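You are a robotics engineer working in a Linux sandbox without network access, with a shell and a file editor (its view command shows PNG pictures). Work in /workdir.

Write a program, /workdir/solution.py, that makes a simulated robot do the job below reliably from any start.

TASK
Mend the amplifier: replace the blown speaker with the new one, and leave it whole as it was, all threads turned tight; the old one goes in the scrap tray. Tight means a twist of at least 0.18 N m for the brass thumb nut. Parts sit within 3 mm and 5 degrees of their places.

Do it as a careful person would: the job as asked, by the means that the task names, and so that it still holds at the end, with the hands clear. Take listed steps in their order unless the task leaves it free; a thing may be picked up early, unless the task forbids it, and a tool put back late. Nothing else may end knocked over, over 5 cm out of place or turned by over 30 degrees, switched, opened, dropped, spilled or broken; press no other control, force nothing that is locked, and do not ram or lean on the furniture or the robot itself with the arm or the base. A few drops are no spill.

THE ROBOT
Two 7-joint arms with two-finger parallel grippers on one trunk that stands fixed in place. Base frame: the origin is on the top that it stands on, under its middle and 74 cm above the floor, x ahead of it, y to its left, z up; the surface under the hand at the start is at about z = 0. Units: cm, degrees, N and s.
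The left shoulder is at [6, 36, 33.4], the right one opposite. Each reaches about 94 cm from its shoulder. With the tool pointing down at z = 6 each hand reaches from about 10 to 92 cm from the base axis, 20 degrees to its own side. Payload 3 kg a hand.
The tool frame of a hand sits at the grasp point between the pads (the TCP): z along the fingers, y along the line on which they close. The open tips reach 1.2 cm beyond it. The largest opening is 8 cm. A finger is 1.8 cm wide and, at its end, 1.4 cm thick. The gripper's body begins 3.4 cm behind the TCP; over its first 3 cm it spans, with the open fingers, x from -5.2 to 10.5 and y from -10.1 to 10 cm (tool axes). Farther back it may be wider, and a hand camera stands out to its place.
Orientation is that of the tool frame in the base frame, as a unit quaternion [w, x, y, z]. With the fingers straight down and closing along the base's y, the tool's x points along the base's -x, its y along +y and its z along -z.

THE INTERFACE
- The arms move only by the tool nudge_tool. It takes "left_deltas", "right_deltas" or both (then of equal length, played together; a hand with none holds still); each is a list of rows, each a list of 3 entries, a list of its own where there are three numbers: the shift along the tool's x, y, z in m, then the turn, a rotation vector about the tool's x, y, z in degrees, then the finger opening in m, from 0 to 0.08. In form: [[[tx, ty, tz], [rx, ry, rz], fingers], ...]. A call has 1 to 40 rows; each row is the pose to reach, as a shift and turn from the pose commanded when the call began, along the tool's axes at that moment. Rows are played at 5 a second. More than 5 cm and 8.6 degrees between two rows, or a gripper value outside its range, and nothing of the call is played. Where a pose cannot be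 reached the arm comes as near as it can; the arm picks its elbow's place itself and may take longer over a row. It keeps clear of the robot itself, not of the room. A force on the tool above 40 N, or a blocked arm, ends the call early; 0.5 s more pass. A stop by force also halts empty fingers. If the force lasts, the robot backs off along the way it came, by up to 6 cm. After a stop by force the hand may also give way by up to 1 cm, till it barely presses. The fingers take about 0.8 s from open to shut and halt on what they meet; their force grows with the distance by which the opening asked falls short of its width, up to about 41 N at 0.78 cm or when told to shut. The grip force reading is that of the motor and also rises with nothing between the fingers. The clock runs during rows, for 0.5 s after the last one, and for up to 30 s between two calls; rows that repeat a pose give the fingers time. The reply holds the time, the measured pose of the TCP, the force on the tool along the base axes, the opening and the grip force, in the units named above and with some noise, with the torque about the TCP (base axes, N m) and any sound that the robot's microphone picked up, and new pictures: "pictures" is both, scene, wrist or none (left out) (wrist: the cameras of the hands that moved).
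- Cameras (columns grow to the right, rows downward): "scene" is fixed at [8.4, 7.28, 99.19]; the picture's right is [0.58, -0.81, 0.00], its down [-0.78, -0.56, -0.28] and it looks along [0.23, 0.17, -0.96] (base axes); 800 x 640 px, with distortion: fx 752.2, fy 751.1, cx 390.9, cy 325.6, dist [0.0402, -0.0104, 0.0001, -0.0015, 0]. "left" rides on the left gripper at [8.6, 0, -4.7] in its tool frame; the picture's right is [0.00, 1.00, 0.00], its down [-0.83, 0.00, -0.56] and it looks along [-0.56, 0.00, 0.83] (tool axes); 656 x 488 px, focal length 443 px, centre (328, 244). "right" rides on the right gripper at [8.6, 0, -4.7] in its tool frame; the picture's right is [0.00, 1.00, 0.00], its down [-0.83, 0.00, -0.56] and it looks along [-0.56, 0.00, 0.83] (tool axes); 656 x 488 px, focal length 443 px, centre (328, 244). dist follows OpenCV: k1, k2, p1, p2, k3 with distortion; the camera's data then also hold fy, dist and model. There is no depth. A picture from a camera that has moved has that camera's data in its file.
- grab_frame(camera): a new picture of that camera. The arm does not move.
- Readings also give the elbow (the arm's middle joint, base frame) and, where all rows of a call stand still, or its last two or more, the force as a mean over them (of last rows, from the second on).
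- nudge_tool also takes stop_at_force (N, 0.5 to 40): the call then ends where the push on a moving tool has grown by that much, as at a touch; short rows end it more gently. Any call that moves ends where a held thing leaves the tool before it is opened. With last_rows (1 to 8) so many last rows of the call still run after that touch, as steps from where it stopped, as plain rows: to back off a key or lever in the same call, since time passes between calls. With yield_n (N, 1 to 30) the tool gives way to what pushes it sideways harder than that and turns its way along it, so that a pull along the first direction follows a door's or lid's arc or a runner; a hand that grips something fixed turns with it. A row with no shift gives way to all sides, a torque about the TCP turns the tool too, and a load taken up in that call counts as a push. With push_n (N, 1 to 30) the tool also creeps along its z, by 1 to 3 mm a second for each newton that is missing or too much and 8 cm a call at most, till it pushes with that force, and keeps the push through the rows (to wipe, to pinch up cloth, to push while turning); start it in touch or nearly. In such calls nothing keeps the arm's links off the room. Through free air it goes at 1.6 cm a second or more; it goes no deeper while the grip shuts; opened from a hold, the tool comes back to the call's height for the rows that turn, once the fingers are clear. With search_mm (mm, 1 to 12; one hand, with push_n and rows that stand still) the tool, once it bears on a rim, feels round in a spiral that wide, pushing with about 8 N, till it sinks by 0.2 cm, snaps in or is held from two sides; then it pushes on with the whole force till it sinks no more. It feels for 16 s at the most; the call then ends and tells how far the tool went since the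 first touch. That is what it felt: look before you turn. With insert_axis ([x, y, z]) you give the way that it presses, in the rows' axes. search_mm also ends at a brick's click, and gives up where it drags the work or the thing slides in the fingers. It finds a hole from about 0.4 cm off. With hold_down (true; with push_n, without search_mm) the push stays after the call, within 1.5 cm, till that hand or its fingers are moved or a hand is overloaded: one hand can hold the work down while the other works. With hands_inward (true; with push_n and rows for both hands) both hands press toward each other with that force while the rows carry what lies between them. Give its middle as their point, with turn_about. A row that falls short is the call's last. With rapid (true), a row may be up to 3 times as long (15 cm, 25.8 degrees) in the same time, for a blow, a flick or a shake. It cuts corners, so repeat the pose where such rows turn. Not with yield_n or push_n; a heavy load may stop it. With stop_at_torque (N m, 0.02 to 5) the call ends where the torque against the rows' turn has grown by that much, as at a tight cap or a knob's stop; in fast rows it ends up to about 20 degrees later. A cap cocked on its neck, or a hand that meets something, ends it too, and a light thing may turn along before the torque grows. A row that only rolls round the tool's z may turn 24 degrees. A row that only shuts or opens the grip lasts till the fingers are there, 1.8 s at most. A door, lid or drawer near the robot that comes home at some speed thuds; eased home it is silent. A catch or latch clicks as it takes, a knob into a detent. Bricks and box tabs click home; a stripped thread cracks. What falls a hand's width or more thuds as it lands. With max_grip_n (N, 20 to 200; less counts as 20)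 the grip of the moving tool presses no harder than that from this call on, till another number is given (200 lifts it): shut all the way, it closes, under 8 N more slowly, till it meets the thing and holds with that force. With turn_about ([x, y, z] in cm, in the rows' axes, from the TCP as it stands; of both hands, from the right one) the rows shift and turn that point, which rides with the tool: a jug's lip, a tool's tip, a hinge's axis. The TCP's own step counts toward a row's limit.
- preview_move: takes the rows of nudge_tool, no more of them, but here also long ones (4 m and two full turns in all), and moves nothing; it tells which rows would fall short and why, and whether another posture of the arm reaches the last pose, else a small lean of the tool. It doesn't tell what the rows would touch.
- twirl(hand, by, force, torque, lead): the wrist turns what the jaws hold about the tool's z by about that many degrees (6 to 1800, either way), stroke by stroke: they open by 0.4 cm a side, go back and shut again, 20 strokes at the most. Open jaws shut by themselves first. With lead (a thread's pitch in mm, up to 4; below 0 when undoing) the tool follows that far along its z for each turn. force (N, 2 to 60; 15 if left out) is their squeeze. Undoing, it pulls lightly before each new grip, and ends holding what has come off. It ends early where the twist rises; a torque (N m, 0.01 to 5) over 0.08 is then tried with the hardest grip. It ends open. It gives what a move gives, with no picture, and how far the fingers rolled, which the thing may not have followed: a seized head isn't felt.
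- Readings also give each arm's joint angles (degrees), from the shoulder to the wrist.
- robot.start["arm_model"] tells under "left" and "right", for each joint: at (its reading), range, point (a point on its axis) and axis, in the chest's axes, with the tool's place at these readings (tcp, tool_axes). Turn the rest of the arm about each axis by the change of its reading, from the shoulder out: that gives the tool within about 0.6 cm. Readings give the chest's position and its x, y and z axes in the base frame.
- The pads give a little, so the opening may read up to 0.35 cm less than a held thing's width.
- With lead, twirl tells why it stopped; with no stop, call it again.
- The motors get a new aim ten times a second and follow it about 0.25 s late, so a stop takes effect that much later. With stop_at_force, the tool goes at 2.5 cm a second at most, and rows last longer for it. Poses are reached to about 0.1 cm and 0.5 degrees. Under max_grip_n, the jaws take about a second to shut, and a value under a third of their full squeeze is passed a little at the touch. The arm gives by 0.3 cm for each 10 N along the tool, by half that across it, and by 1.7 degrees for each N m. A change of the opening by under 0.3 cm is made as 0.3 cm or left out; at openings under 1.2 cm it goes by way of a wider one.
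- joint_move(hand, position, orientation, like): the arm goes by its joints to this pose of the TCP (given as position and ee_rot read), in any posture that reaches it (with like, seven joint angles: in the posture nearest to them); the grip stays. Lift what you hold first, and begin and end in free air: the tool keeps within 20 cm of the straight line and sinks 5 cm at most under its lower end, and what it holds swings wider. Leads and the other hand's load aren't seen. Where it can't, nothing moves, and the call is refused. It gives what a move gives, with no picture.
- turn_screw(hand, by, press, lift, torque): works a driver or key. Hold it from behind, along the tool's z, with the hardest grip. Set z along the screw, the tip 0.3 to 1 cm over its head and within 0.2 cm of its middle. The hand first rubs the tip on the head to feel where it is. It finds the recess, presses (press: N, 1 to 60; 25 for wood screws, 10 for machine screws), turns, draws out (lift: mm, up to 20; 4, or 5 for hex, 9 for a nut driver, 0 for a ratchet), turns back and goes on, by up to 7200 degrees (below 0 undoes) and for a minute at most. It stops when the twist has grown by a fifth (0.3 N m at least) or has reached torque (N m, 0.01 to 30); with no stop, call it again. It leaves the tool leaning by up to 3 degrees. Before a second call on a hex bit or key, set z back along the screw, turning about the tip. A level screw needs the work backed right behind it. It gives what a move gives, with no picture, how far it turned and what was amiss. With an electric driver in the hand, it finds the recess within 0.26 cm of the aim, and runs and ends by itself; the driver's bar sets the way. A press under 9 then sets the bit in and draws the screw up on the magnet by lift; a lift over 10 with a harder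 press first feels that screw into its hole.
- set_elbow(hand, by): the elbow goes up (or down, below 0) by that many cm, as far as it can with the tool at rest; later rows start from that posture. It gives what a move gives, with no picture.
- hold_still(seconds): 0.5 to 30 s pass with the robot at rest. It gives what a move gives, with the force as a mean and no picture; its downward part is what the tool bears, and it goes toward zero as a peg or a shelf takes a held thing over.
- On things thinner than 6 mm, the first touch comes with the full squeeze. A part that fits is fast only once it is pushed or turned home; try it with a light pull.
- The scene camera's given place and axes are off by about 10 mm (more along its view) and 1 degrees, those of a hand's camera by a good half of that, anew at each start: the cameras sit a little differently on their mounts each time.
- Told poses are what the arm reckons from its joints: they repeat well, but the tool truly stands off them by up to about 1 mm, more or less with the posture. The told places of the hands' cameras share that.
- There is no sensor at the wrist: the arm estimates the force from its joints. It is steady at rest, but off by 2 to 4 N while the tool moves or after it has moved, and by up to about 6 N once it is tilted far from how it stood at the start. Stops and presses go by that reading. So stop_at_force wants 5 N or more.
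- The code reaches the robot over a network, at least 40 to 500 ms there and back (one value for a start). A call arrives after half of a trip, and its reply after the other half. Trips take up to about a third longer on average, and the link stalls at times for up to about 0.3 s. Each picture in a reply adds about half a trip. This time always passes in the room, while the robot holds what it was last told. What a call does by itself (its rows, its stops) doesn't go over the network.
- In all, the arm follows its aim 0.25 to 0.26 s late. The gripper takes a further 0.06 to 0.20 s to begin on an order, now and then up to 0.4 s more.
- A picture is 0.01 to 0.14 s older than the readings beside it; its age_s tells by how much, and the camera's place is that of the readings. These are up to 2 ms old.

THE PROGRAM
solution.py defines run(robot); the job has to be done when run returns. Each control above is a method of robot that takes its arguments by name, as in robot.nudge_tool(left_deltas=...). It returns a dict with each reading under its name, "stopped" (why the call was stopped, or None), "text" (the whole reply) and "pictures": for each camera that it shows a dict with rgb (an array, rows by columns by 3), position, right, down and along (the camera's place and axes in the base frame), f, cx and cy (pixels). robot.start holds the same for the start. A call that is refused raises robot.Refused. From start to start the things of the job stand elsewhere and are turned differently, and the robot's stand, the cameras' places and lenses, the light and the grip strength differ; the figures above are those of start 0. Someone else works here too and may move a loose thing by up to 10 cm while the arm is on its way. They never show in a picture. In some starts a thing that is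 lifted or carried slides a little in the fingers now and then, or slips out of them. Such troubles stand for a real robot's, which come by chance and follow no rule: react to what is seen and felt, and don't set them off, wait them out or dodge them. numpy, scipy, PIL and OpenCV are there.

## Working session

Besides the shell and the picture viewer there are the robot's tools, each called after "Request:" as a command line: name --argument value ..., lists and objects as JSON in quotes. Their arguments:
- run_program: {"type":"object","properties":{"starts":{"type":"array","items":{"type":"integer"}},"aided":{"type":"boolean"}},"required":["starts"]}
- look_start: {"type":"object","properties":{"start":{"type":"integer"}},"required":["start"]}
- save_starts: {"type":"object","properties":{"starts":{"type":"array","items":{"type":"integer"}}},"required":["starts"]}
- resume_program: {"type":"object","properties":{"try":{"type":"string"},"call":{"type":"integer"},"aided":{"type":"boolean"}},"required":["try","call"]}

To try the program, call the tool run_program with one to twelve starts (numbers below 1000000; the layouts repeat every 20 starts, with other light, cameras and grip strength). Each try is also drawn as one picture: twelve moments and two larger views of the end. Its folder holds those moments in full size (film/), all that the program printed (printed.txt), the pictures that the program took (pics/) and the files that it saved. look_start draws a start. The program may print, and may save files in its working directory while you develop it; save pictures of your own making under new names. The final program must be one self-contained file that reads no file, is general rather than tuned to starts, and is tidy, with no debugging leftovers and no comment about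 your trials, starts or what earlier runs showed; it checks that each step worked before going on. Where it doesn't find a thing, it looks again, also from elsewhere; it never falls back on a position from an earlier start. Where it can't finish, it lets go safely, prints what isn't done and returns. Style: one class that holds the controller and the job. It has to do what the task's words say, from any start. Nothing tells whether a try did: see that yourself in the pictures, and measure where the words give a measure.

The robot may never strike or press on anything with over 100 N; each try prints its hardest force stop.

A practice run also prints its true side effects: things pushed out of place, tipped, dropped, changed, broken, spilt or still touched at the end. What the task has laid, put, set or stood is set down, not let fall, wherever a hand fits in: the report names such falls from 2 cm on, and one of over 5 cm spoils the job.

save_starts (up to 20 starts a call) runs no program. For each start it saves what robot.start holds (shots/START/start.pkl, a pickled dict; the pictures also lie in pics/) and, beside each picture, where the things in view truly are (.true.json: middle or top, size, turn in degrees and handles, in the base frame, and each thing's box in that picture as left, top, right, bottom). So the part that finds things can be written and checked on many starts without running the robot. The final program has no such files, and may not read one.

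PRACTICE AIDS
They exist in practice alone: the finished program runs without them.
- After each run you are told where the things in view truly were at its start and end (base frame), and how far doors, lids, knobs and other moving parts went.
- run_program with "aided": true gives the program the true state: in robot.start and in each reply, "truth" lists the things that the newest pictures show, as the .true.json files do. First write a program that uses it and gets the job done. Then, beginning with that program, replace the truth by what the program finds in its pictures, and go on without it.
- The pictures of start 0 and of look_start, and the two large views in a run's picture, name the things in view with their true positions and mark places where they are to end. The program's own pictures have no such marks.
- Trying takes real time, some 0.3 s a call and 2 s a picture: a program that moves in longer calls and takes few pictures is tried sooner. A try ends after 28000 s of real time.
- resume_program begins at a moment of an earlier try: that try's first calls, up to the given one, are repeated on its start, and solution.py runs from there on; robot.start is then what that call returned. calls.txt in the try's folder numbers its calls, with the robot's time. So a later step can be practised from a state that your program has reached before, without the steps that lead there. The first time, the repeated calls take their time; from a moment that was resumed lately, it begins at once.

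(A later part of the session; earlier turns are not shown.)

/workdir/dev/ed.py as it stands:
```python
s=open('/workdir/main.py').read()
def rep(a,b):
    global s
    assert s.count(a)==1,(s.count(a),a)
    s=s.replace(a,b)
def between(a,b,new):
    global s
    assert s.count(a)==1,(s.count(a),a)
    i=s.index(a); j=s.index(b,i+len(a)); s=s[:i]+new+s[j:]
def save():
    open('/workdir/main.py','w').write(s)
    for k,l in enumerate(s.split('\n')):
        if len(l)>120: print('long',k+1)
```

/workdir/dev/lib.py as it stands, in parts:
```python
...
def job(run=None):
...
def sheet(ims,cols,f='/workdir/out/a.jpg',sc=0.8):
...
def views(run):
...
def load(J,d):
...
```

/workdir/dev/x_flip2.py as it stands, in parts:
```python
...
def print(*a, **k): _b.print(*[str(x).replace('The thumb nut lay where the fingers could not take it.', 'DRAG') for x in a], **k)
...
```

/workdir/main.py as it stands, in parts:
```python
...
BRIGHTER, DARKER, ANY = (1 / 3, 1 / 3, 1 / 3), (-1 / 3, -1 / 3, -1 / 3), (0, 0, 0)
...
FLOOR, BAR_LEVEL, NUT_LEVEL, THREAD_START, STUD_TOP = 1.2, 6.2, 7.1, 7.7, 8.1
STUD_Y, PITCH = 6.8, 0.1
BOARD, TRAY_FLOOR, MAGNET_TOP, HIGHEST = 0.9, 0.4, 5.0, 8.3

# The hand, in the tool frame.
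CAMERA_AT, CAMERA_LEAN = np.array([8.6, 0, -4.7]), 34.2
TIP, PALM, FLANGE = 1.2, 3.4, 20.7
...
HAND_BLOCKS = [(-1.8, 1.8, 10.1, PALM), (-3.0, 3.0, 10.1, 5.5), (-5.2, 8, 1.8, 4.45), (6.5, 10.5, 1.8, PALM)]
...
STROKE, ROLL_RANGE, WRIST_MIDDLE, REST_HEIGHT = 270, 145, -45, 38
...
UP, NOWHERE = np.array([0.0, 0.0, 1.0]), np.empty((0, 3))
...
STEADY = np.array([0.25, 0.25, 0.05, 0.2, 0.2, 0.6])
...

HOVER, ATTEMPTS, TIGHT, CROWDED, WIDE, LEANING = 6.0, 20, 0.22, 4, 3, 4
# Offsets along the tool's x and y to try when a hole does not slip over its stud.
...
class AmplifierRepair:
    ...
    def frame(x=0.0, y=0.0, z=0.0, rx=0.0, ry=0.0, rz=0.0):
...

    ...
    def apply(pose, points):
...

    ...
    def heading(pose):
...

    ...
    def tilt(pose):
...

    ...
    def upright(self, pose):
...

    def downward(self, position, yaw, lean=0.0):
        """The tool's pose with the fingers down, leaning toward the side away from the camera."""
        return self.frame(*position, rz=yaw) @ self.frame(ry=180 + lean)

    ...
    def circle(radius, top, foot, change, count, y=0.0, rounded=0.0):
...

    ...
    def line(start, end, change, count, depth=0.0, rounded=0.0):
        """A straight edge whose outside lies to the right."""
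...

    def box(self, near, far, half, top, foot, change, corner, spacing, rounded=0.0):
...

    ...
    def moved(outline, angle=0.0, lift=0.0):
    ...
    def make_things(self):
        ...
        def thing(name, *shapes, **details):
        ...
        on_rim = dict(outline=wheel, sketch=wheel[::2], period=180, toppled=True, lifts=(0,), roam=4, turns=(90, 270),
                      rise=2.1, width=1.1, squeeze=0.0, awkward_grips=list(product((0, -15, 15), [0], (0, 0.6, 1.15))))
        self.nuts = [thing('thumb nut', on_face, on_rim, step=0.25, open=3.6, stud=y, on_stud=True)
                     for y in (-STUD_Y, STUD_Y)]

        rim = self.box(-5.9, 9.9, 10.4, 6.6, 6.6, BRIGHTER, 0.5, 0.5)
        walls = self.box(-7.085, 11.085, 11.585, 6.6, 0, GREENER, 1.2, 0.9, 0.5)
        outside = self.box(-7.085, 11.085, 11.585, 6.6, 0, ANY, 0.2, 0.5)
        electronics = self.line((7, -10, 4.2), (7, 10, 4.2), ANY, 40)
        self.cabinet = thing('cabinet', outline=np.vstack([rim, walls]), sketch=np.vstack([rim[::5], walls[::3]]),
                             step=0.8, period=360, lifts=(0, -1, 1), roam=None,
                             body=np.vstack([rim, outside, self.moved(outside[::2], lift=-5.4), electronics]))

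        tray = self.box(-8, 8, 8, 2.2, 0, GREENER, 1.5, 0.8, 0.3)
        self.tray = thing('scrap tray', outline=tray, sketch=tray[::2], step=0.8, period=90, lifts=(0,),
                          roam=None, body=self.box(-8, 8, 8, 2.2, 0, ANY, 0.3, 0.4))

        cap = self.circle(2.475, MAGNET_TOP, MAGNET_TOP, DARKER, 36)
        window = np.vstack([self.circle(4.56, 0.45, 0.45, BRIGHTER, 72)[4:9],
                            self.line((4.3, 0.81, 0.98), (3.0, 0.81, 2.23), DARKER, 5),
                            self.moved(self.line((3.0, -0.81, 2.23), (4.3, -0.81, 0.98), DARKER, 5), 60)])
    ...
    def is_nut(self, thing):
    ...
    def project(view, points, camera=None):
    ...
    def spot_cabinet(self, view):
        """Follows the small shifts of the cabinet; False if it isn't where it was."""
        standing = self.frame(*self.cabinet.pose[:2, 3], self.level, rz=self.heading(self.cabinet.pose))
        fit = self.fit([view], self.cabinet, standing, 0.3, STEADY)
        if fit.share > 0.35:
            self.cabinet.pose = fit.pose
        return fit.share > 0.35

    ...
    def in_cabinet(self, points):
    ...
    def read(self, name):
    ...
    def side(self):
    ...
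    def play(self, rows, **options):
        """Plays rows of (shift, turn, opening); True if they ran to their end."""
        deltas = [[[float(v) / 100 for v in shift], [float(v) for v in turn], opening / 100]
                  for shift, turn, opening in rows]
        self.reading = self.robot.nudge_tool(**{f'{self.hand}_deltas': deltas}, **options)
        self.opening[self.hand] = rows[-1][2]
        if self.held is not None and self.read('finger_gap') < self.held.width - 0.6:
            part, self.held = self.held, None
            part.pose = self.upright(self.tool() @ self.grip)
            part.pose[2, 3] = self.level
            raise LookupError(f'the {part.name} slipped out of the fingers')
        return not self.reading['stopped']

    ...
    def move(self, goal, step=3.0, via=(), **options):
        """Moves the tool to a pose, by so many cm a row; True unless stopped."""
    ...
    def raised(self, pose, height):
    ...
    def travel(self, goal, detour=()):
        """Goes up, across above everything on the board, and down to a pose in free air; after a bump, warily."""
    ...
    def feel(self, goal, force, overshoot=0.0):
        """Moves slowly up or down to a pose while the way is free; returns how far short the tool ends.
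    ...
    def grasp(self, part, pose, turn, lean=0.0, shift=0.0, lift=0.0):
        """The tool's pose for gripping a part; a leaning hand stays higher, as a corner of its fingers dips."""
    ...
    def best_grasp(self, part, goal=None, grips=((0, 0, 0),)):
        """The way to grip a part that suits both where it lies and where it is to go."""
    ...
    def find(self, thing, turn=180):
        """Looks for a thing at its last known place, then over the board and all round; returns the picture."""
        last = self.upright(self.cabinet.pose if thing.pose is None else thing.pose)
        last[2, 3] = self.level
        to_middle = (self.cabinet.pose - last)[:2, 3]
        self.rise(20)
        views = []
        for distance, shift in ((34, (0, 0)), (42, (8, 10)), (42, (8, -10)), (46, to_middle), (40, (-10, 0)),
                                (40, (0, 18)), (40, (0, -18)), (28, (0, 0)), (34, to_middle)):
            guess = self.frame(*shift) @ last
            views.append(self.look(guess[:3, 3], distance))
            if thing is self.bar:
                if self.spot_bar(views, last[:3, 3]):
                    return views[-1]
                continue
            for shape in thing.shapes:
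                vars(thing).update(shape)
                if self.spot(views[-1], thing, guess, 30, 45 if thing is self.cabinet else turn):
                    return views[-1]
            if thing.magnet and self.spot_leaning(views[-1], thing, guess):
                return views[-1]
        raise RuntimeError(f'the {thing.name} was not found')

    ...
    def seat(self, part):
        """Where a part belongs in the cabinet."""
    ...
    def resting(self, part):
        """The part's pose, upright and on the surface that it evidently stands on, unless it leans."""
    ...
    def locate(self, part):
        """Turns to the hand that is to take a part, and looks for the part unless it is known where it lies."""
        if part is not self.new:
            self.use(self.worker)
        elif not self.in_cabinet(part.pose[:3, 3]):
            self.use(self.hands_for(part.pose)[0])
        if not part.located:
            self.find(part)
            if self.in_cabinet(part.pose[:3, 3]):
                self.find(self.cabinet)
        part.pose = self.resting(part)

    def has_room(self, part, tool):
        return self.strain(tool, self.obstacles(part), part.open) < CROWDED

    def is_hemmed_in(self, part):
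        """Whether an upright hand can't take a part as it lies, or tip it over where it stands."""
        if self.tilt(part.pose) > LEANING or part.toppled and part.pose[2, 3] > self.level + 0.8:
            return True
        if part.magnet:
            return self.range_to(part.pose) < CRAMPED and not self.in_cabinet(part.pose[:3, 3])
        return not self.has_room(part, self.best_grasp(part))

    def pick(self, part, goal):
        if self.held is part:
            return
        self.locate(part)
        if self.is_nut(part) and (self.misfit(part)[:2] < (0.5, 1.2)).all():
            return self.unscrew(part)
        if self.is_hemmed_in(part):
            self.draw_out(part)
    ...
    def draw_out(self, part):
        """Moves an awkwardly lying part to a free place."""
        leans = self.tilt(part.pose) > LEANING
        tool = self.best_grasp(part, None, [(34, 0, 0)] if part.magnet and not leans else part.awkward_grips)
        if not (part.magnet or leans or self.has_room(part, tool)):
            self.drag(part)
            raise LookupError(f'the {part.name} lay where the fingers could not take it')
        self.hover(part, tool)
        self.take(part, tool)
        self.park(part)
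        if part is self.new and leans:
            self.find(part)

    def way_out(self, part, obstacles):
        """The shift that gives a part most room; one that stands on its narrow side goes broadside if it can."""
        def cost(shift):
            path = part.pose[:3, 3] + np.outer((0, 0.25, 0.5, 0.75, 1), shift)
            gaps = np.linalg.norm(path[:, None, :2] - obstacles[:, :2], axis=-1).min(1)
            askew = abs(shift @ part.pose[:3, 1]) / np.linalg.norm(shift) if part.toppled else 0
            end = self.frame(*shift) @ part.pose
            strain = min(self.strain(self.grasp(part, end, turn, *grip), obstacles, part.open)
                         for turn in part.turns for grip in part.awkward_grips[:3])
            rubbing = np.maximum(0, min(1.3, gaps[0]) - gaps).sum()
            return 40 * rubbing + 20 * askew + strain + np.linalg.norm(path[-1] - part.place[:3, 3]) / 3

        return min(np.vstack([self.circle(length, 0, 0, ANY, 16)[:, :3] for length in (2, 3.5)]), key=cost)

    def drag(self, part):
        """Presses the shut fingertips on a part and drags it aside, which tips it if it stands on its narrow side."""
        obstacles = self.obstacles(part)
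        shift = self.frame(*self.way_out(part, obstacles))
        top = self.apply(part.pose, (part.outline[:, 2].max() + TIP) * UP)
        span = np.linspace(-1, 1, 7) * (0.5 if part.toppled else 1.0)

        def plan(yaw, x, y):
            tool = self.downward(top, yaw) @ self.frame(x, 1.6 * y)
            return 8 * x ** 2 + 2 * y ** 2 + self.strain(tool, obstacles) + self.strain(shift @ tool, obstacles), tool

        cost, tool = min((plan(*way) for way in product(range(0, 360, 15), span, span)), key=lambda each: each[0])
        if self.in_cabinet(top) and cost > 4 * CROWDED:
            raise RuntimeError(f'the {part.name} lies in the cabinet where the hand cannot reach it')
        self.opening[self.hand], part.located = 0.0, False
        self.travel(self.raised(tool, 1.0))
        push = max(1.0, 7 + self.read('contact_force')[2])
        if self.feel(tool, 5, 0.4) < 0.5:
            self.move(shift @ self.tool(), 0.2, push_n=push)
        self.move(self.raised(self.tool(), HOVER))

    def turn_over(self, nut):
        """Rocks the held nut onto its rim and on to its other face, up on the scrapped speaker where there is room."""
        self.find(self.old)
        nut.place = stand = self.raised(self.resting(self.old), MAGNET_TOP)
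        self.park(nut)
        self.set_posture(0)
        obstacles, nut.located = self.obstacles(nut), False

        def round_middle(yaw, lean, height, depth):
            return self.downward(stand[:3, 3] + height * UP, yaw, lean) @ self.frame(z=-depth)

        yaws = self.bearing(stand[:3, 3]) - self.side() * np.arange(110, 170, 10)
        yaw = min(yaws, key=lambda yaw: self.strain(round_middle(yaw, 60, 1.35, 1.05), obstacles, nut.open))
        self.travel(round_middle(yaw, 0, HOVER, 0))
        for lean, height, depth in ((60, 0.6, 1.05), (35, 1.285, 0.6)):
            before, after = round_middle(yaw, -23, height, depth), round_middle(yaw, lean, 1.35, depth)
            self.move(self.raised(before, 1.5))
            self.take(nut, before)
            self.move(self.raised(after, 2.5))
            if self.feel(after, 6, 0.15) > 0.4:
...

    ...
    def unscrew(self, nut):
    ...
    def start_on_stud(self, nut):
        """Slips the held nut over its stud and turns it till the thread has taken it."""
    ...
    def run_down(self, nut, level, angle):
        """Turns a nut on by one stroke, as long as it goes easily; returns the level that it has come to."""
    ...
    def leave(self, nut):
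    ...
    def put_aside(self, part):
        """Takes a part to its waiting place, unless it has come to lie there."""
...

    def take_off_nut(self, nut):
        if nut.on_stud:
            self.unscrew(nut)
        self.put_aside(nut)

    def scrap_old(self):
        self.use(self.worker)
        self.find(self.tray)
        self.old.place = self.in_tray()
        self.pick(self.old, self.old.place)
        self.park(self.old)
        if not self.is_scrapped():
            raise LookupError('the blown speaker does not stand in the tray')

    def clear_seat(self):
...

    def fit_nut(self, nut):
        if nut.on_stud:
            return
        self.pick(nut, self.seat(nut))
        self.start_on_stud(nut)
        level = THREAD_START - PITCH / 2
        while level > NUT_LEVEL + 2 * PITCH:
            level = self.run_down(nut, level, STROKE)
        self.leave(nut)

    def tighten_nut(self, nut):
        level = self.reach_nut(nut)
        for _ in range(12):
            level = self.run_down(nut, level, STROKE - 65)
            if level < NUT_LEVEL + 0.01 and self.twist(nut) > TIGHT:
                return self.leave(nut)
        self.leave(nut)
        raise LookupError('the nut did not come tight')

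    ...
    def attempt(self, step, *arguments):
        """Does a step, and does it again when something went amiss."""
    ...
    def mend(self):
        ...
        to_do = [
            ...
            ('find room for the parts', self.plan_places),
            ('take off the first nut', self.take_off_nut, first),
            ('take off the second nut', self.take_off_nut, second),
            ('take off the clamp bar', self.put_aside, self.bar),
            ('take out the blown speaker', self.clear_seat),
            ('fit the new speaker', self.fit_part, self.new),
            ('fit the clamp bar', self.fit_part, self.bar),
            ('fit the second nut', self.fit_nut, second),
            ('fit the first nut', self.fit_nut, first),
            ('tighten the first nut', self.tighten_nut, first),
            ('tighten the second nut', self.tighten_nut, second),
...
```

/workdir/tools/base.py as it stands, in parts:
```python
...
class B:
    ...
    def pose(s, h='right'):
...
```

View /workdir/out/a.jpg

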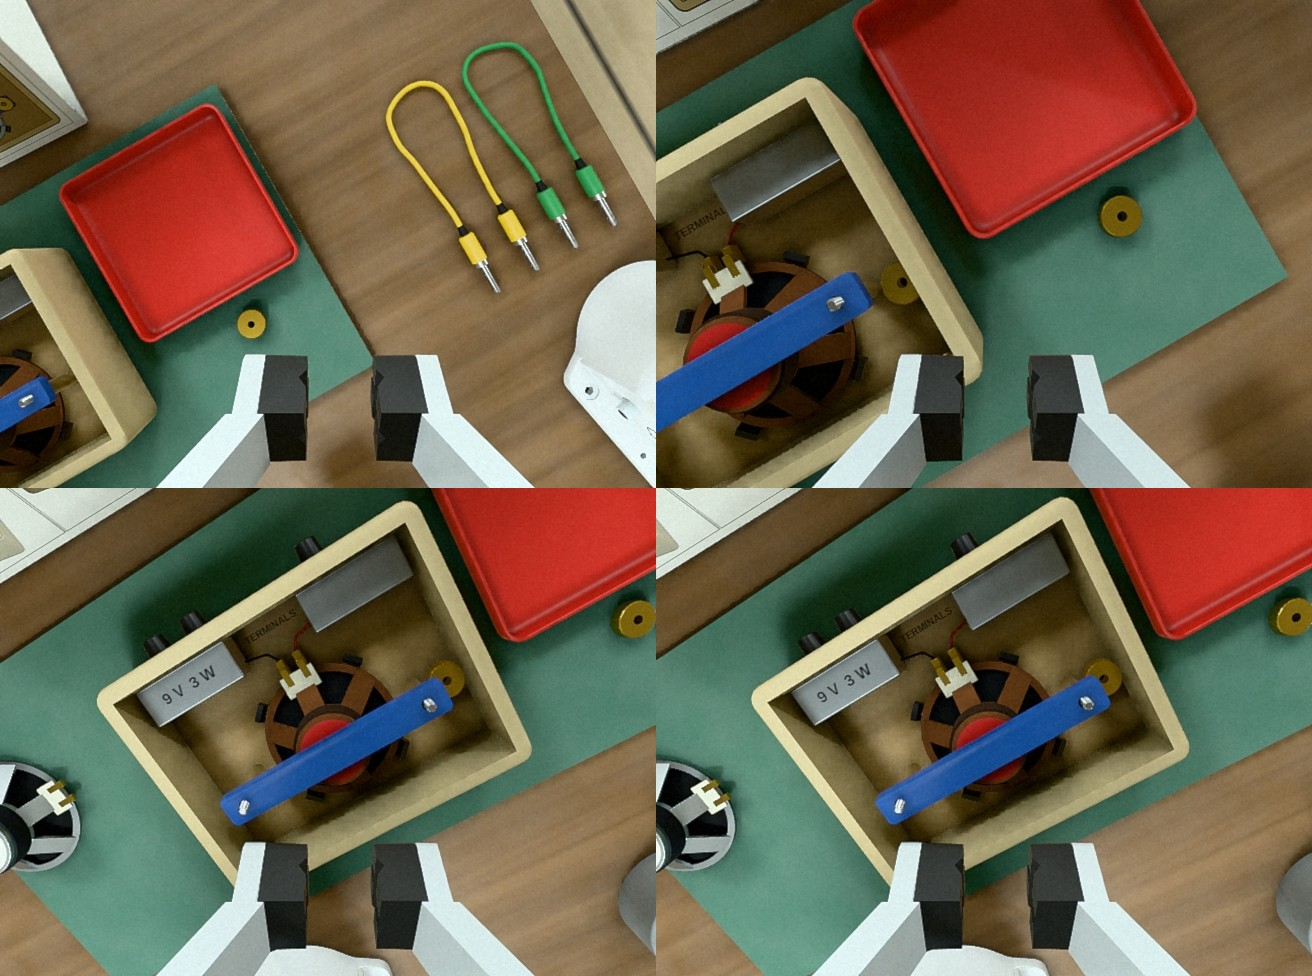

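```bash
cd /workdir/dev; python - <<'EOF'
from lib import *
V=views('049_start9'); J=job()
ks=[k for k in V if 183<k<213]
print(ks)
best=[]
for k in ks:
    v=load(J,V[k]); p=J.project(v,J.apply(J.cabinet.pose,(0,0,1.2))); best.append((k,p.round(),round(float(np.linalg.norm(v.camera[:3,3]-J.cabinet.pose[:3,3])),1),V[k]['held']))
print(best)
V2=views('049_start39'); 
for k in [k for k in V2 if 312<k<332]:
    v=load(J,V2[k]); print(k,J.project(v,J.apply(J.cabinet.pose,(0,0,1.2))).round(),round(float(np.linalg.norm(v.camera[:3,3]-J.cabinet.pose[:3,3])),1))
ims=[]
for k in [k for k in V2 if 312<k<332]:
    v=load(J,V2[k]); p=J.project(v,J.apply(J.cabinet.pose,(0,0,1.2)))
    if 150<p[0]<500 and 120<p[1]<330:
        x,y=p.astype(int); im=np.clip(v.image,0,255).astype(np.uint8); im=cv2.copyMakeBorder(im,200,200,200,200,0)[y+40:y+360,x+40:x+360]
        ims.append(cv2.resize(im,None,fx=2,fy=2,interpolation=cv2.INTER_CUBIC))
sheet(ims[:2],2,sc=1)
EOF
```

```text
[186, 188, 190, 192, 194, 196, 198, 200, 205, 211]
[(186, array([317., 229.]), 52.3, None), (188, array([315., 221.]), 33.2, None), (190, array([350., 201.]), 32.6, None), (192, array([312., 206.]), 35.4, None), (194, array([301., 239.]), 34.2, None), (196, array([336., 224.]), 41.8, None), (198, array([337., 216.]), 32.8, None), (200, array([537., 512.]), 50.7, None), (205, array([-1341.,  -694.]), 30.7, None), (211, array([318., 186.]), 21.0, 'new speaker')]
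315 [247. 195.] 34.7
317 [242.  46.] 46.5
319 [371. 121.] 43.8
321 [331. 244.] 46.1
323 [260. 318.] 41.1
325 [111.  71.] 46.8
327 [428. 141.] 42.0
329 [229. 187.] 29.0
331 [333. 245.] 34.1
```

View /workdir/out/a.jpg

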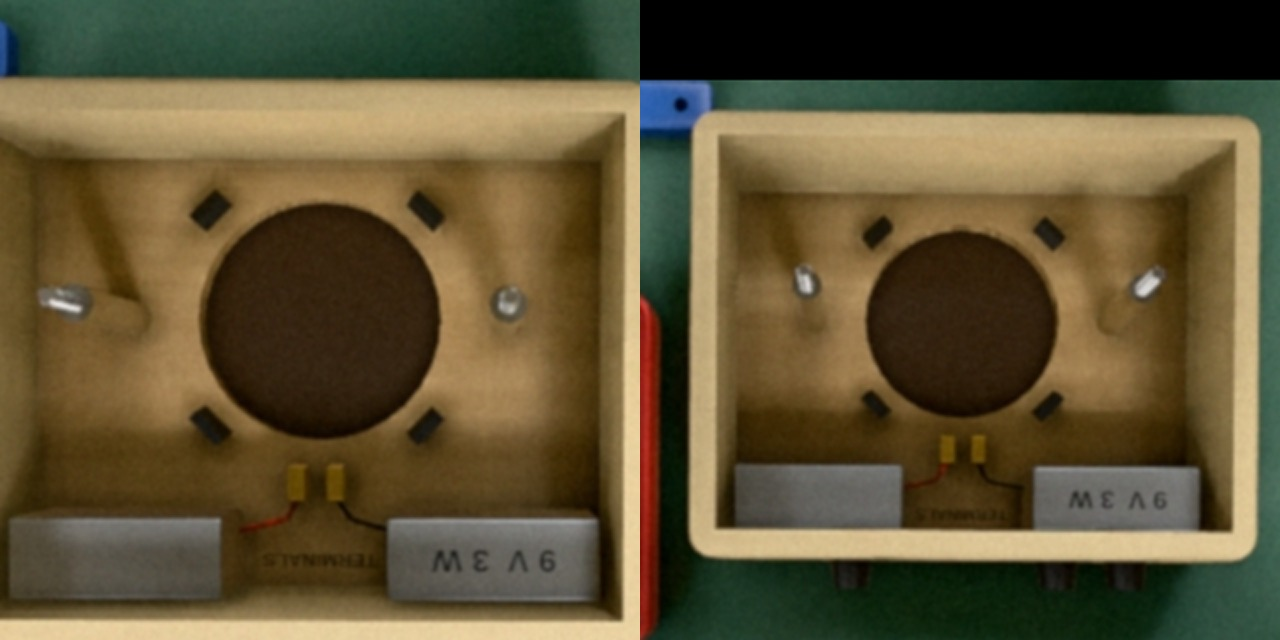

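```bash
cd /workdir/dev; cat > t_map3.py <<'EOF'
from lib import *
from main import *
J=job(); J.hand='right'; J.cabinet.pose=np.eye(4)
posts=np.vstack([J.circle(0.65,6.2,0,ANY,12,y)[:,:3] for y in (-6.8,6.8)]+[J.circle(0.3,8.1,0,ANY,8,y)[:,:3] for y in (-6.8,6.8)])
rim=J.box(-5.9,9.9,10.4,6.6,6.6,ANY,0.0,0.2)[:,:3]; out=J.box(-7.085,11.085,11.585,6.6,0,ANY,0.2,0.3)[:,:3]
el=J.line((7,-10,4.2),(7,10,4.2),ANY,60)[:,:3]
base=np.vstack([posts,rim,out,el])
spk=J.apply(J.frame(z=1.2),np.vstack([J.circle(2.75,5,0,ANY,30)[:,:3],J.old.body[:,:3]]))
bar=J.apply(J.frame(z=6.2),J.bar.body[:,:3])
def room(tool,ob,op):
    x,y,z=J.apply(np.linalg.inv(tool),ob).T
    b=min(np.max([near-x,x-far,abs(y)-side],axis=0)[z<-depth].min(initial=9) for near,far,side,depth in HAND_BLOCKS)
    f=np.maximum(abs(x)-0.9,abs(y)-op/2-1.4-0.3*(TIP-z))[z<TIP].min(initial=9)
    return min(b,f)
lugs=np.array([(a*4.03,b*4.03) for a in(-1,1) for b in(-1,1)])
xs=np.arange(5.6,-4.7,-0.6); ys=np.arange(-9.1,-4.4,0.5)
for name,ob in (('empty',base),('bar+speaker',np.vstack([base,spk,bar]))):
  print(name,' grip open 3.2 | drag (mm of room)')
  print('     ',' |'.join(''.join('%5.1f'%y for y in ys) for c in range(2)))
  for x in xs:
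    A=B=''
    for y in ys:
        if np.hypot(x,y)<(6.45 if name!='empty' else 4.8) or np.hypot(x,y+6.8)<1.9 or np.hypot(*(lugs-(x,y)).T).min()<1.8: A+='    .'; B+='    .'; continue
        A+='%5d'%round(10*max(room(J.downward((x,y,1.2+1.5+0.55),yaw)@J.frame(a),ob,3.2) for yaw in range(0,360,10) for a in (-0.4,0,0.4)))
        B+='%5d'%round(10*max(room(J.downward((x,y,2.4),yaw,lean)@J.frame(a,b,-TIP-0.9*abs(np.sin(np.radians(lean)))),ob,0) for yaw in range(0,360,30) for lean in (0,7) for a in (-0.8,-0.4,0,0.4,0.8) for b in (-1.2,0,1.2)))
    print('%5.1f'%x,A,'|'+B)
EOF
time python t_map3.py; cat x_hand.py | head -30
```

```text
empty  grip open 3.2 | drag (mm of room)
       -9.1 -8.6 -8.1 -7.6 -7.1 -6.6 -6.1 -5.6 -5.1 -4.6 | -9.1 -8.6 -8.1 -7.6 -7.1 -6.6 -6.1 -5.6 -5.1 -4.6
  5.6    -7   -8   -7   -8   -5   -3   -1    1    3    . |    3    4    7    7    7    7    7    7    9    .
  5.0    -7   -8   -7   -6   -4   -1    1    2    .    . |    3    4    8   13   13   13   13   13    .    .
  4.4    -7   -6   -5   -4   -2    0    3    .    .    . |    3    5    8   13   18   19   19    .    .    .
  3.8    -4   -3   -2   -1    1    1    3    .    .    . |    4    6    9   13   18   20   20    .    .    .
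  3.2     2    1    0    0    1    1    1    .    .    . |    4    6   10   13   18   18   18    .    .    .
  2.6     2    1    0    0   -1   -2   -1    0    .    . |    3    6   10   13   16   16   16   16    .    .
  2.0    -1   -1   -4   -5   -5   -5   -4   -3   -1    1 |    3    4    8   13   13   13   14   14   15   17
  1.4    -3   -4   -7    .    .    .    .    .   -4   -1 |    3    4    8    .    .    .    .    .   13   16
  0.8    -6   -7    .    .    .    .    .    .    .    . |    3    4    .    .    .    .    .    .    .    .
  0.2    -8    .    .    .    .    .    .    .    .    . |    3    .    .    .    .    .    .    .    .    .
 -0.4    -8    .    .    .    .    .    .    .    .    . |    3    .    .    .    .    .    .    .    .    .
 -1.0    -7   -7    .    .    .    .    .    .   -6    . |    3    4    .    .    .    .    .    .   14    .
 -1.6    -3   -2   -5    .    .    .    .   -5   -3   -1 |    3    4    8    .    .    .    .   12   13   16
 -2.2    -6   -6   -5   -6   -5   -4   -4   -2    0    1 |    3    4    8   13   15   15   15   15   15   15
 -2.8    -8   -7   -6   -5   -4   -2   -1    0    .    . |    3    5    8   13   14   14   14   14    .    .
 -3.4    -8   -8   -8   -6   -5   -2    0    .    .    . |    3    4    8   13   15   15   15    .    .    .
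 -4.0    -8   -8   -8   -8   -5   -5   -1    .    .    . |    3    4    8   13   13   13   13    .    .    .
 -4.6    -8   -8   -8   -8   -8   -5   -5    .    .    . |   -1    3    7    7    7    7    7    .    .    .
bar+speaker  grip open 3.2 | drag (mm of room)
       -9.1 -8.6 -8.1 -7.6 -7.1 -6.6 -6.1 -5.6 -5.1 -4.6 | -9.1 -8.6 -8.1 -7.6 -7.1 -6.6 -6.1 -5.6 -5.1 -4.6
  5.6    -7   -8   -8   -8   -5   -3   -1    1    3    . |    3    4    7    7    7    7    7    7    9    .
  5.0    -7   -8   -7   -6   -4   -1    1    2    .    . |    3    4    8   13   13   13   13   13    .    .
  4.4    -7   -6   -5   -4   -2   -2    1    .    .    . |    3    4    8   13   15   12   16    .    .    .
  3.8    -5   -4   -4   -4   -3   -2    0    .    .    . |    3    4    8   13   15   12   16    .    .    .
  3.2    -4   -4   -4   -4   -5   -4   -3    .    .    . |    3    4    8   13   14   12   16    .    .    .
  2.6    -5   -6   -7   -7   -7   -6   -5    .    .    . |    3    4    8   13   13   11   13    .    .    .
  2.0    -5   -7   -9  -10  -11  -12    .    .    .    . |    2    3    8   13    9   11    .    .    .    .
  1.4    -7   -9  -11    .    .    .    .    .    .    . |    2    3    8    .    .    .    .    .    .    .
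  0.8    -9  -12    .    .    .    .    .    .    .    . |    2    2    .    .    .    .    .    .    .    .
  0.2    -9    .    .    .    .    .    .    .    .    . |    2    .    .    .    .    .    .    .    .    .
 -0.4    -9    .    .    .    .    .    .    .    .    . |    2    .    .    .    .    .    .    .    .    .
 -1.0    -7  -10    .    .    .    .    .    .    .    . |    2    3    .    .    .    .    .    .    .    .
 -1.6    -5   -8   -9    .    .    .    .    .    .    . |    2    3    8    .    .    .    .    .    .    .
 -2.2    -6   -7   -8   -9   -9  -10   -9    .    .    . |    2    3    8   13   10   11   11    .    .    .
 -2.8    -8   -7   -8   -7   -6   -5   -5    .    .    . |    2    4    8   13   12   11   12    .    .    .
 -3.4    -8   -8   -8   -6   -6   -4   -3    .    .    . |    2    4    8   13   11   11   11    .    .    .
 -4.0    -8   -8   -8   -8   -5   -5   -1    .    .    . |    2    3    8   13   13   11   13    .    .    .
 -4.6    -8   -8   -8   -8   -8   -5   -5    .    .    . |   -1    3    7    7    7    7    7    .    .    .

def _mend(s):
    cam = np.array(s.robot.start['pictures']['scene']['position']); al = np.array(s.robot.start['pictures']['scene']['along'])
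    s.jaws(3.6)
    p = cam + 42 * al + (8, -8, 0)
    out = []
    z = cam - p; z /= np.linalg.norm(z)
    for mode in ('up', 'side'):
        for yaw in (0, 90, 180, 270):
            x = np.array([np.cos(np.radians(yaw)), np.sin(np.radians(yaw)), 0]); x -= z * (x @ z); x /= np.linalg.norm(x)
            R = np.c_[x, np.cross(z, x), z] if mode == 'up' else np.c_[np.cross(z, x), z, x]
            q = Rotation.from_matrix(R).as_quat()
            try: s.reading = s.robot.joint_move(hand='right', position=p.tolist(), orientation=[q[3], *q[:3]])
            except s.robot.Refused as e: print(mode, yaw, str(e)[:80]); continue
            pic = s.robot.grab_frame(camera='scene')['pictures']['scene']
            out.append((pic, s.tool())); break
    _pk.dump(out, open('hand.pkl', 'wb'))
_Dev.mend = _mend
real	0m18.467s
user	0m18.402s
sys	0m0.096s
```

```bash
cd /workdir/dev; cp ../main.py main_v12.py; cat > edit10.py <<'EOF'
from ed import *
rep('''BOARD, TRAY_FLOOR, MAGNET_TOP, HIGHEST = 0.9, 0.4, 5.0, 8.3
''', '''BOARD, TRAY_FLOOR, MAGNET_TOP, HIGHEST = 0.9, 0.4, 5.0, 8.3
# To either side, the one spot of the cabinet's floor where the fingers fit round a nut.
POCKET_X, POCKET_Y = 5.2, 5.2
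''')
rep('''        electronics = self.line((7, -10, 4.2), (7, 10, 4.2), ANY, 40)
''', '''        electronics = self.line((7, -10, 4.2), (7, 10, 4.2), ANY, 40)
        posts = [self.circle(0.65, BAR_LEVEL, 0, ANY, 8, y) for y in (-STUD_Y, STUD_Y)]
        lugs = [self.moved(self.box(5.2, 5.9, 0.65, FLOOR, 0, ANY, 0, 1), angle) for angle in (45, 135, 225, 315)]
        body = np.vstack([rim, outside, self.moved(outside[::2], lift=-5.4), electronics, *posts, *lugs])
''')
rep('''                             step=0.8, period=360, lifts=(0, -1, 1), roam=None,
                             body=np.vstack([rim, outside, self.moved(outside[::2], lift=-5.4), electronics]))
''', '''                             step=0.8, period=360, lifts=(0, -1, 1), roam=None, body=body)
''')
rep('''    def downward(self, position, yaw, lean=0.0):''', '''    def on_board(self, pose):
        return self.frame(*pose[:2, 3], self.level, rz=self.heading(pose))

    def downward(self, position, yaw, lean=0.0):''')
rep('''        standing = self.frame(*self.cabinet.pose[:2, 3], self.level, rz=self.heading(self.cabinet.pose))
        fit = self.fit([view], self.cabinet, standing, 0.3, STEADY)
''', '''        fit = self.fit([view], self.cabinet, self.on_board(self.cabinet.pose), 0.3, STEADY)
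''')
rep('''            part.pose = self.upright(self.tool() @ self.grip)
            part.pose[2, 3] = self.level
''', '''            part.pose = self.on_board(self.tool() @ self.grip)
''')
rep('''        last = self.upright(self.cabinet.pose if thing.pose is None else thing.pose)
        last[2, 3] = self.level
''', '''        last = self.on_board(self.cabinet.pose if thing.pose is None else thing.pose)
''')
rep('''            if self.in_cabinet(part.pose[:3, 3]):
                self.find(self.cabinet)
        part.pose = self.resting(part)
''', '''            if self.in_cabinet(part.pose[:3, 3]):
                self.spot_cabinet(self.find(self.cabinet))
                self.cabinet.pose = self.on_board(self.cabinet.pose)
        part.pose = self.resting(part)

    def way_to_pocket(self, part):
        """For a nut on the cabinet's floor, the shift that takes it to where it can be gripped; else None."""
        x, y, z = (np.linalg.inv(self.cabinet.pose) @ part.pose)[:3, 3]
        if self.is_nut(part) and self.in_cabinet(part.pose[:3, 3]) and z < MAGNET_TOP:
            return self.cabinet.pose[:3, :3] @ (POCKET_X - x, np.copysign(POCKET_Y, y) - y, 0)
        return None

    def is_buried(self, nut):
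        """Whether a loose nut lies down in the cabinet, or doesn't show at all, as when the bar hides it."""
        if nut.on_stud or self.held is nut:
            return False
        try:
            self.locate(nut)
        except RuntimeError:
            return True
        return self.way_to_pocket(nut) is not None
''')
rep('''        if not (part.magnet or leans or self.has_room(part, tool)):
''', '''        way = self.way_to_pocket(part)
        if not (part.magnet or leans or self.has_room(part, tool) or way is not None and np.linalg.norm(way) < 0.7):
''')
between('''    def way_out(self, part, obstacles):''', '''    def turn_over(self, nut):''', '''    def way_out(self, part, obstacles):
        """The shift that gives a part most room; one that stands on its narrow side goes broadside if it can."""
        way = self.way_to_pocket(part)

        def cost(shift):
            path = part.pose[:3, 3] + np.outer((0, 0.25, 0.5, 0.75, 1), shift)
            gaps = np.linalg.norm(path[:, None, :2] - obstacles[:, :2], axis=-1).min(1)
            askew = abs(shift @ part.pose[:3, 1]) / np.linalg.norm(shift) if part.toppled else 0
            rubbing = np.maximum(0, min(1.3, gaps[0]) - gaps).sum()
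            if way is not None:
                return 10 * rubbing + 20 * askew + 3 * np.linalg.norm(way - shift)
            end = self.frame(*shift) @ part.pose
            strain = min(self.strain(self.grasp(part, end, turn, *grip), obstacles, part.open)
                         for turn in part.turns for grip in part.awkward_grips[:3])
            return 40 * rubbing + 20 * askew + strain + np.linalg.norm(path[-1] - part.place[:3, 3]) / 3

        shifts = [self.cabinet.pose[:3, :3] @ (x, y, 0)
                  for length in (2, 3.5) for x, y in self.circle(length, 0, 0, ANY, 16)[:, :2]]
        return min(shifts + ([way] if way is not None and np.linalg.norm(way) < 4.5 else []), key=cost)

    def drag(self, part):
        """Presses the shut fingertips on a part and drags it aside, which tips it if it stands on its narrow side."""
        obstacles = self.obstacles(part)
        shift = self.way_out(part, obstacles)
        top = self.apply(part.pose, part.outline[:, 2].max() * UP)
        span = np.linspace(-1, 1, 7) * (0.5 if part.toppled else 1.0)

        def plan(yaw, lean, x, y):
            tool = self.downward(top, yaw, lean) @ self.frame(x, 1.6 * y, -TIP)
            tool = self.raised(tool, top[2] - self.apply(tool, (max(-0.9, -1.1 - x), 0, TIP))[2])
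            strain = max(self.strain(self.frame(*(share * shift)) @ tool, obstacles) for share in (0, 0.5, 1))
            return 4 * x ** 2 + y ** 2 + lean / 7 + strain, tool

        yaws = self.heading(self.cabinet.pose) + np.arange(0, 360, 15)
        _, tool = min((plan(*way) for way in product(yaws, (0, 7), span, span)), key=lambda each: each[0])
        self.opening[self.hand], part.located = 0.0, False
        self.travel(self.raised(tool, 1.0))
        push = max(1.0, 7 + self.read('contact_force')[2])
        if self.feel(tool, 5, 0.4) < 0.5:
            self.move(self.frame(*shift) @ self.tool(), 0.2, push_n=push)
        self.move(self.raised(self.tool(), HOVER))

''')
between('''    def take_off_nut(self, nut):''', '''    def scrap_old(self):''', '''    def take_off_nut(self, nut):
        if nut.on_stud:
            self.unscrew(nut)
        if not self.is_buried(nut):
            self.put_aside(nut)

    def open_clamp(self):
        """Takes off the nuts and the bar; a nut that has fallen in is fetched once the bar is out of the way."""
        for nut in self.nuts:
            self.attempt(self.take_off_nut, nut)
        for part in (self.bar, *self.nuts):
            self.attempt(self.put_aside, part)

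''')
between('''    def fit_nut(self, nut):''', '''    def tighten_nut(self, nut):''', '''    def fit_nut(self, nut):
        self.pick(nut, self.seat(nut))
        self.start_on_stud(nut)
        level = THREAD_START - PITCH / 2
        while level > NUT_LEVEL + 2 * PITCH:
            level = self.run_down(nut, level, STROKE)
        self.leave(nut)

    def fit_nuts(self):
        for nut in reversed(self.nuts):
            if self.is_buried(nut):
                self.open_clamp()
                self.attempt(self.fit_part, self.bar)
                raise LookupError('the clamp had to come off again for a fallen nut')
            if not nut.on_stud:
                self.fit_nut(nut)

''')
rep('''            ('take off the first nut', self.take_off_nut, first),
            ('take off the second nut', self.take_off_nut, second),
            ('take off the clamp bar', self.put_aside, self.bar),
''', '''            ('take off the nuts and the clamp bar', self.open_clamp),
''')
rep('''            ('fit the second nut', self.fit_nut, second),
            ('fit the first nut', self.fit_nut, first),
''', '''            ('fit the nuts', self.fit_nuts),
''')
rep("HOVER, ATTEMPTS, TIGHT, CROWDED, WIDE, LEANING = 6.0, 20,", "HOVER, ATTEMPTS, TIGHT, CROWDED, WIDE, LEANING = 6.0, 25,")
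save()
EOF
python edit10.py
cat > t_way.py <<'EOF'
from lib import *
from main import *
V=views('047_start54'); d=V[sorted(V)[12]]
J=job(); load(J,d); J.held=None; J.front=47
J.cabinet.pose=J.frame(30,19,0.9); J.levels['right']=0.9
J.bar.pose=J.frame(20,-2,0.9); J.old.pose=J.seat(J.old); J.new.pose=J.frame(36,45,0.9)
J.nuts[0].pose=J.frame(26,-4,0.9); n=J.nuts[1]; n.place=J.frame(24,-8,0.9)
J.travel=lambda g,*a: setattr(J,'T',J.raised(g,-1)); J.read=lambda k:[0,0,0]; J.feel=lambda *a:9; J.move=lambda *a,**k:1; J.tool=lambda:np.eye(4)
def room(tool,ob,op):
    x,y,z=J.apply(np.linalg.inv(tool),ob).T
    b=min(np.max([near-x,x-far,abs(y)-side],axis=0)[z<-depth].min(initial=9) for near,far,side,depth in HAND_BLOCKS)
    f=np.maximum(abs(x)-0.9,abs(y)-op/2-1.4-0.3*(TIP-z))[z<TIP].min(initial=9)
    return '%.2f/%.2f'%(b,f)
for x,y in ((-0.7,-9.1),(-4.5,-9),(-2.3,-6.2),(-4.5,-6),(2.2,-6.5),(5.6,-9),(0,9),(-3,7),(3,8)):
    n.pose=J.frame(30+x,19+y,2.1); print((x,y))
    for k in range(7):
        ob=J.obstacles(n); w=J.way_to_pocket(n); tool=J.best_grasp(n,None,n.awkward_grips)
        if J.has_room(n,tool) or np.linalg.norm(w)<0.7:
            print('    grip yaw %d tilt %d z %.2f strain %.1f'%(J.heading(tool),J.tilt(tool),tool[2,3],J.strain(tool,ob,3.6)),room(tool,ob,3.6)); break
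        t=time.time(); s=J.way_out(n,ob); J.drag(n); T=J.T
        print('    to',(n.pose[:2,3]+s[:2]-(30,19)).round(1),'yaw %d tilt %.0f'%(J.heading(T),J.tilt(T)),'tip',(J.apply(T,(0,0,TIP))-n.pose[:3,3]).round(2),[room(J.frame(*(a*s))@T,ob,0) for a in (0,.5,1)],'%.1fs'%(time.time()-t))
        n.pose=J.frame(*s)@n.pose
EOF
python t_way.py
```

```text
(-0.7, -9.1)
    to [ 2.5 -7.8] yaw 89 tilt 0 tip [1.6 0.  1.2] ['-0.90/0.40', '-0.17/0.08', '-0.84/0.93'] 1.4s
    to [ 5.2 -5.2] yaw 0 tilt 7 tip [0.   1.07 1.31] ['1.40/1.01', '1.98/1.22', '0.87/0.68'] 1.4s
    grip yaw 170 tilt 0 z 4.15 strain 6.3 0.68/0.28
(-4.5, -9)
    to [-1. -9.] yaw 180 tilt 7 tip [-0.33  1.6   1.29] ['1.02/-0.34', '1.94/0.33', '0.20/0.23'] 1.4s
    to [ 2.5 -9. ] yaw -105 tilt 7 tip [-1.55  0.41  1.31] ['1.25/-0.15', '0.80/-0.11', '0.35/-0.16'] 1.5s
    to [ 5.  -6.5] yaw 14 tilt 7 tip [-0.41  1.55  1.31] ['0.71/0.35', '2.22/1.40', '0.98/0.73'] 1.7s
    to [ 5.2 -5.2] yaw 0 tilt 7 tip [-0.33  0.    1.31] ['1.21/1.18', '1.10/1.12', '0.99/1.01'] 2.3s
    grip yaw 170 tilt 0 z 4.15 strain 6.3 0.68/0.28
(-2.3, -6.2)
    to [-1.5 -8. ] yaw 180 tilt 7 tip [-0.33  1.07  1.29] ['1.49/0.63', '1.11/1.04', '0.73/0.72'] 1.4s
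    to [ 1.7 -9.4] yaw -105 tilt 7 tip [-1.46  0.73  1.31] ['0.14/0.01', '0.37/0.32', '0.60/-0.18'] 1.4s
    to [ 4.2 -6.9] yaw 0 tilt 7 tip [0.33 1.6  1.29] ['0.90/-0.05', '2.13/1.14', '1.35/1.14'] 1.5s
    to [ 5.2 -5.2] yaw 0 tilt 7 tip [-0.33  0.53  1.31] ['2.00/1.32', '1.50/1.35', '0.99/1.01'] 1.4s
    grip yaw 170 tilt 0 z 4.15 strain 6.3 0.68/0.28
(-4.5, -6)
    to [-2.5 -6. ] yaw 180 tilt 7 tip [ 0.66 -0.53  1.31] ['2.01/0.65', '1.70/1.16', '0.71/0.73'] 1.4s
    to [-1.7 -7.8] yaw -165 tilt 7 tip [-0.28  1.03  1.31] ['1.07/0.62', '0.94/0.95', '0.81/0.59'] 1.4s
    to [-0.3 -9.3] yaw -120 tilt 7 tip [-1.39  0.8   1.31] ['0.64/-0.12', '0.90/0.19', '1.16/-0.30'] 1.4s
    to [ 2.9 -7.9] yaw -30 tilt 7 tip [1.37 1.05 1.25] ['0.49/-0.44', '1.55/-0.11', '1.66/0.45'] 1.3s
    to [ 5.2 -5.2] yaw 0 tilt 7 tip [0.   1.07 1.31] ['1.77/0.84', '1.79/1.31', '0.87/0.68'] 1.6s
    grip yaw 170 tilt 0 z 4.15 strain 6.3 0.68/0.28
(2.2, -6.5)
    to [ 5.4 -5.2] yaw 0 tilt 7 tip [-0.33  0.    1.31] ['0.74/0.76', '2.34/1.48', '0.75/0.78'] 1.8s
    grip yaw 180 tilt 0 z 4.15 strain 6.6 0.23/0.67
(5.6, -9)
    to [ 5.2 -5.2] yaw 29 tilt 7 tip [-0.8   1.39  1.31] ['2.10/0.27', '1.33/0.36', '0.55/0.41'] 1.3s
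    grip yaw 170 tilt 0 z 4.15 strain 6.3 0.68/0.28
(0, 9)
    to [3.2 7.7] yaw 75 tilt 7 tip [ 0.94 -0.6   1.31] ['0.66/-0.03', '0.44/0.48', '0.21/0.54'] 1.3s
    to [5.2 5.2] yaw 0 tilt 7 tip [ 0.   -1.07  1.31] ['2.09/1.10', '1.63/1.18', '0.87/0.68'] 1.3s
    grip yaw -170 tilt 0 z 4.15 strain 6.6 0.68/0.28
(-3, 7)
    to [-1.6  8.4] yaw 180 tilt 7 tip [-0.33 -1.6   1.29] ['2.19/1.15', '1.49/1.10', '0.79/0.81'] 1.3s
    to [1.9 8.4] yaw 89 tilt 7 tip [0.53 0.   1.31] ['0.48/0.51', '0.48/0.51', '0.48/0.51'] 1.5s
    to [4.4 5.9] yaw 0 tilt 7 tip [ 0.   -1.6   1.31] ['0.78/0.80', '2.01/1.15', '1.46/0.98'] 1.5s
    to [5.2 5.2] yaw 0 tilt 7 tip [ 0.   -1.07  1.31] ['1.46/0.98', '1.06/1.08', '0.87/0.68'] 1.5s
    grip yaw -170 tilt 0 z 4.15 strain 6.6 0.68/0.28
(3, 8)
    to [5.2 5.2] yaw 0 tilt 7 tip [ 0.   -1.07  1.31] ['1.86/0.77', '1.75/1.35', '0.87/0.68'] 2.0s
    grip yaw -170 tilt 0 z 4.15 strain 6.6 0.68/0.28
```

```bash
cd /workdir/dev; cat > edit11.py <<'EOF'
from ed import *
old=open('main_v12.py').read()
way_out=old[old.index('    def way_out(self, part, obstacles):'):old.index('    def drag(self, part):')]
between('''    def way_out(self, part, obstacles):''', '''    def drag(self, part):''', way_out + '''    def way_to_pocket(self, nut):
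        """The next shift that takes a nut on the cabinet's floor round the stud's post to where it can be gripped."""
        x, y, _ = (np.linalg.inv(self.cabinet.pose) @ nut.pose)[:3, 3]
        to_x, to_y = POCKET if x > 1.5 else (2.4, LANE) if x > -3 and abs(y) > LANE - 0.75 else (-2.2, LANE)
        return self.cabinet.pose[:3, :3] @ (to_x - x, np.copysign(to_y, y) - y, 0)

''')
between('''    def way_to_pocket(self, part):''', '''    def is_buried(self, nut):''', '''    def lies_low(self, part):
        """Whether a part is a nut that has fallen down into the cabinet."""
        return self.is_nut(part) and self.in_cabinet(part.pose[:3, 3]) and part.pose[2, 3] < self.level + MAGNET_TOP

''')
rep('''        return self.way_to_pocket(nut) is not None
''', '''        return self.lies_low(nut)
''')
rep('''        way = self.way_to_pocket(part)
        if not (part.magnet or leans or self.has_room(part, tool) or way is not None and np.linalg.norm(way) < 0.7):
''', '''        in_pocket = self.lies_low(part) and np.linalg.norm(self.way_to_pocket(part)) < 0.7
        if not (part.magnet or leans or in_pocket or self.has_room(part, tool)):
''')
rep('''        shift = self.way_out(part, obstacles)
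''', '''        shift = self.way_to_pocket(part) if self.lies_low(part) and not part.toppled else self.way_out(part, obstacles)
''')
rep('''# To either side, the one spot of the cabinet's floor where the fingers fit round a nut.
POCKET_X, POCKET_Y = 5.2, 5.2
''', '''# To either side on the cabinet's floor: the spot where the fingers fit round a nut, and the lane behind the stud.
POCKET, LANE = (5.2, 5.2), 9.0
''')
save()
EOF
python edit11.py; sed -i 's/s=J.way_out(n,ob); J.drag(n)/s=w; J.drag(n)/' t_way.py; python t_way.py
```

```text
(-0.7, -9.1)
    to [ 2.4 -9. ] yaw -105 tilt 7 tip [-1.55  0.41  1.31] ['1.27/-0.17', '0.82/-0.13', '0.37/-0.09'] 1.5s
    to [ 5.2 -5.2] yaw 0 tilt 7 tip [0.   1.6  1.31] ['1.26/0.32', '2.05/1.30', '1.40/0.68'] 1.4s
    grip yaw 170 tilt 0 z 4.15 strain 6.3 0.68/0.28
(-4.5, -9)
    to [-2.2 -9. ] yaw 180 tilt 7 tip [0.33 1.6  1.31] ['1.68/0.32', '1.88/0.33', '0.74/0.33'] 1.7s
    to [ 2.4 -9. ] yaw 89 tilt 0 tip [1.07 0.   1.2 ] ['-0.67/0.50', '-0.63/0.50', '0.40/0.50'] 1.6s
    to [ 5.2 -5.2] yaw 0 tilt 7 tip [0.   1.6  1.31] ['1.26/0.32', '2.05/1.30', '1.40/0.68'] 1.4s
    grip yaw 170 tilt 0 z 4.15 strain 6.3 0.68/0.28
(-2.3, -6.2)
    to [-2.2 -9. ] yaw -165 tilt 7 tip [-0.09  1.63  1.31] ['0.60/0.31', '0.92/0.92', '1.23/0.15'] 1.6s
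    to [ 2.4 -9. ] yaw 89 tilt 0 tip [1.07 0.   1.2 ] ['-0.67/0.50', '-0.63/0.50', '0.40/0.50'] 1.4s
    to [ 5.2 -5.2] yaw 0 tilt 7 tip [0.   1.6  1.31] ['1.26/0.32', '2.05/1.30', '1.40/0.68'] 1.4s
    grip yaw 170 tilt 0 z 4.15 strain 6.3 0.68/0.28
(-4.5, -6)
    to [-2.2 -9. ] yaw 180 tilt 7 tip [0.33 1.6  1.31] ['1.68/0.32', '1.88/1.02', '0.74/0.33'] 1.4s
    to [ 2.4 -9. ] yaw 89 tilt 0 tip [1.07 0.   1.2 ] ['-0.67/0.50', '-0.63/0.50', '0.40/0.50'] 1.4s
    to [ 5.2 -5.2] yaw 0 tilt 7 tip [0.   1.6  1.31] ['1.26/0.32', '2.05/1.30', '1.40/0.68'] 1.4s
    grip yaw 170 tilt 0 z 4.15 strain 6.3 0.68/0.28
(2.2, -6.5)
    to [ 5.2 -5.2] yaw 0 tilt 7 tip [-0.33  0.    1.31] ['0.74/0.76', '2.11/1.36', '0.99/1.01'] 2.2s
    grip yaw 170 tilt 0 z 4.15 strain 6.3 0.68/0.28
(5.6, -9)
    to [ 5.2 -5.2] yaw 29 tilt 7 tip [-0.8   1.39  1.31] ['2.10/0.27', '1.33/0.36', '0.55/0.41'] 2.3s
    grip yaw 170 tilt 0 z 4.15 strain 6.3 0.68/0.28
(0, 9)
    to [2.4 9. ] yaw 89 tilt 7 tip [ 0.53 -0.33  1.31] ['0.74/0.32', '0.74/0.32', '0.74/0.32'] 1.7s
    to [5.2 5.2] yaw 0 tilt 7 tip [ 0.   -1.6   1.31] ['1.26/0.32', '2.05/1.30', '1.40/0.68'] 1.4s
    grip yaw -170 tilt 0 z 4.15 strain 6.6 0.68/0.28
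(-3, 7)
    to [-2.2  9. ] yaw -165 tilt 7 tip [ 0.09 -1.63  1.29] ['2.02/0.76', '1.40/1.08', '0.76/0.36'] 1.4s
    to [2.4 9. ] yaw 89 tilt 7 tip [ 0.53 -0.33  1.31] ['0.74/0.32', '0.74/0.32', '0.74/0.32'] 1.4s
    to [5.2 5.2] yaw 0 tilt 7 tip [ 0.   -1.6   1.31] ['1.26/0.32', '2.05/1.30', '1.40/0.68'] 2.6s
    grip yaw -170 tilt 0 z 4.15 strain 6.6 0.68/0.28
(3, 8)
    to [5.2 5.2] yaw 0 tilt 7 tip [ 0.   -1.07  1.31] ['1.86/0.77', '1.75/1.35', '0.87/0.68'] 2.4s
    grip yaw -170 tilt 0 z 4.15 strain 6.6 0.68/0.28
```

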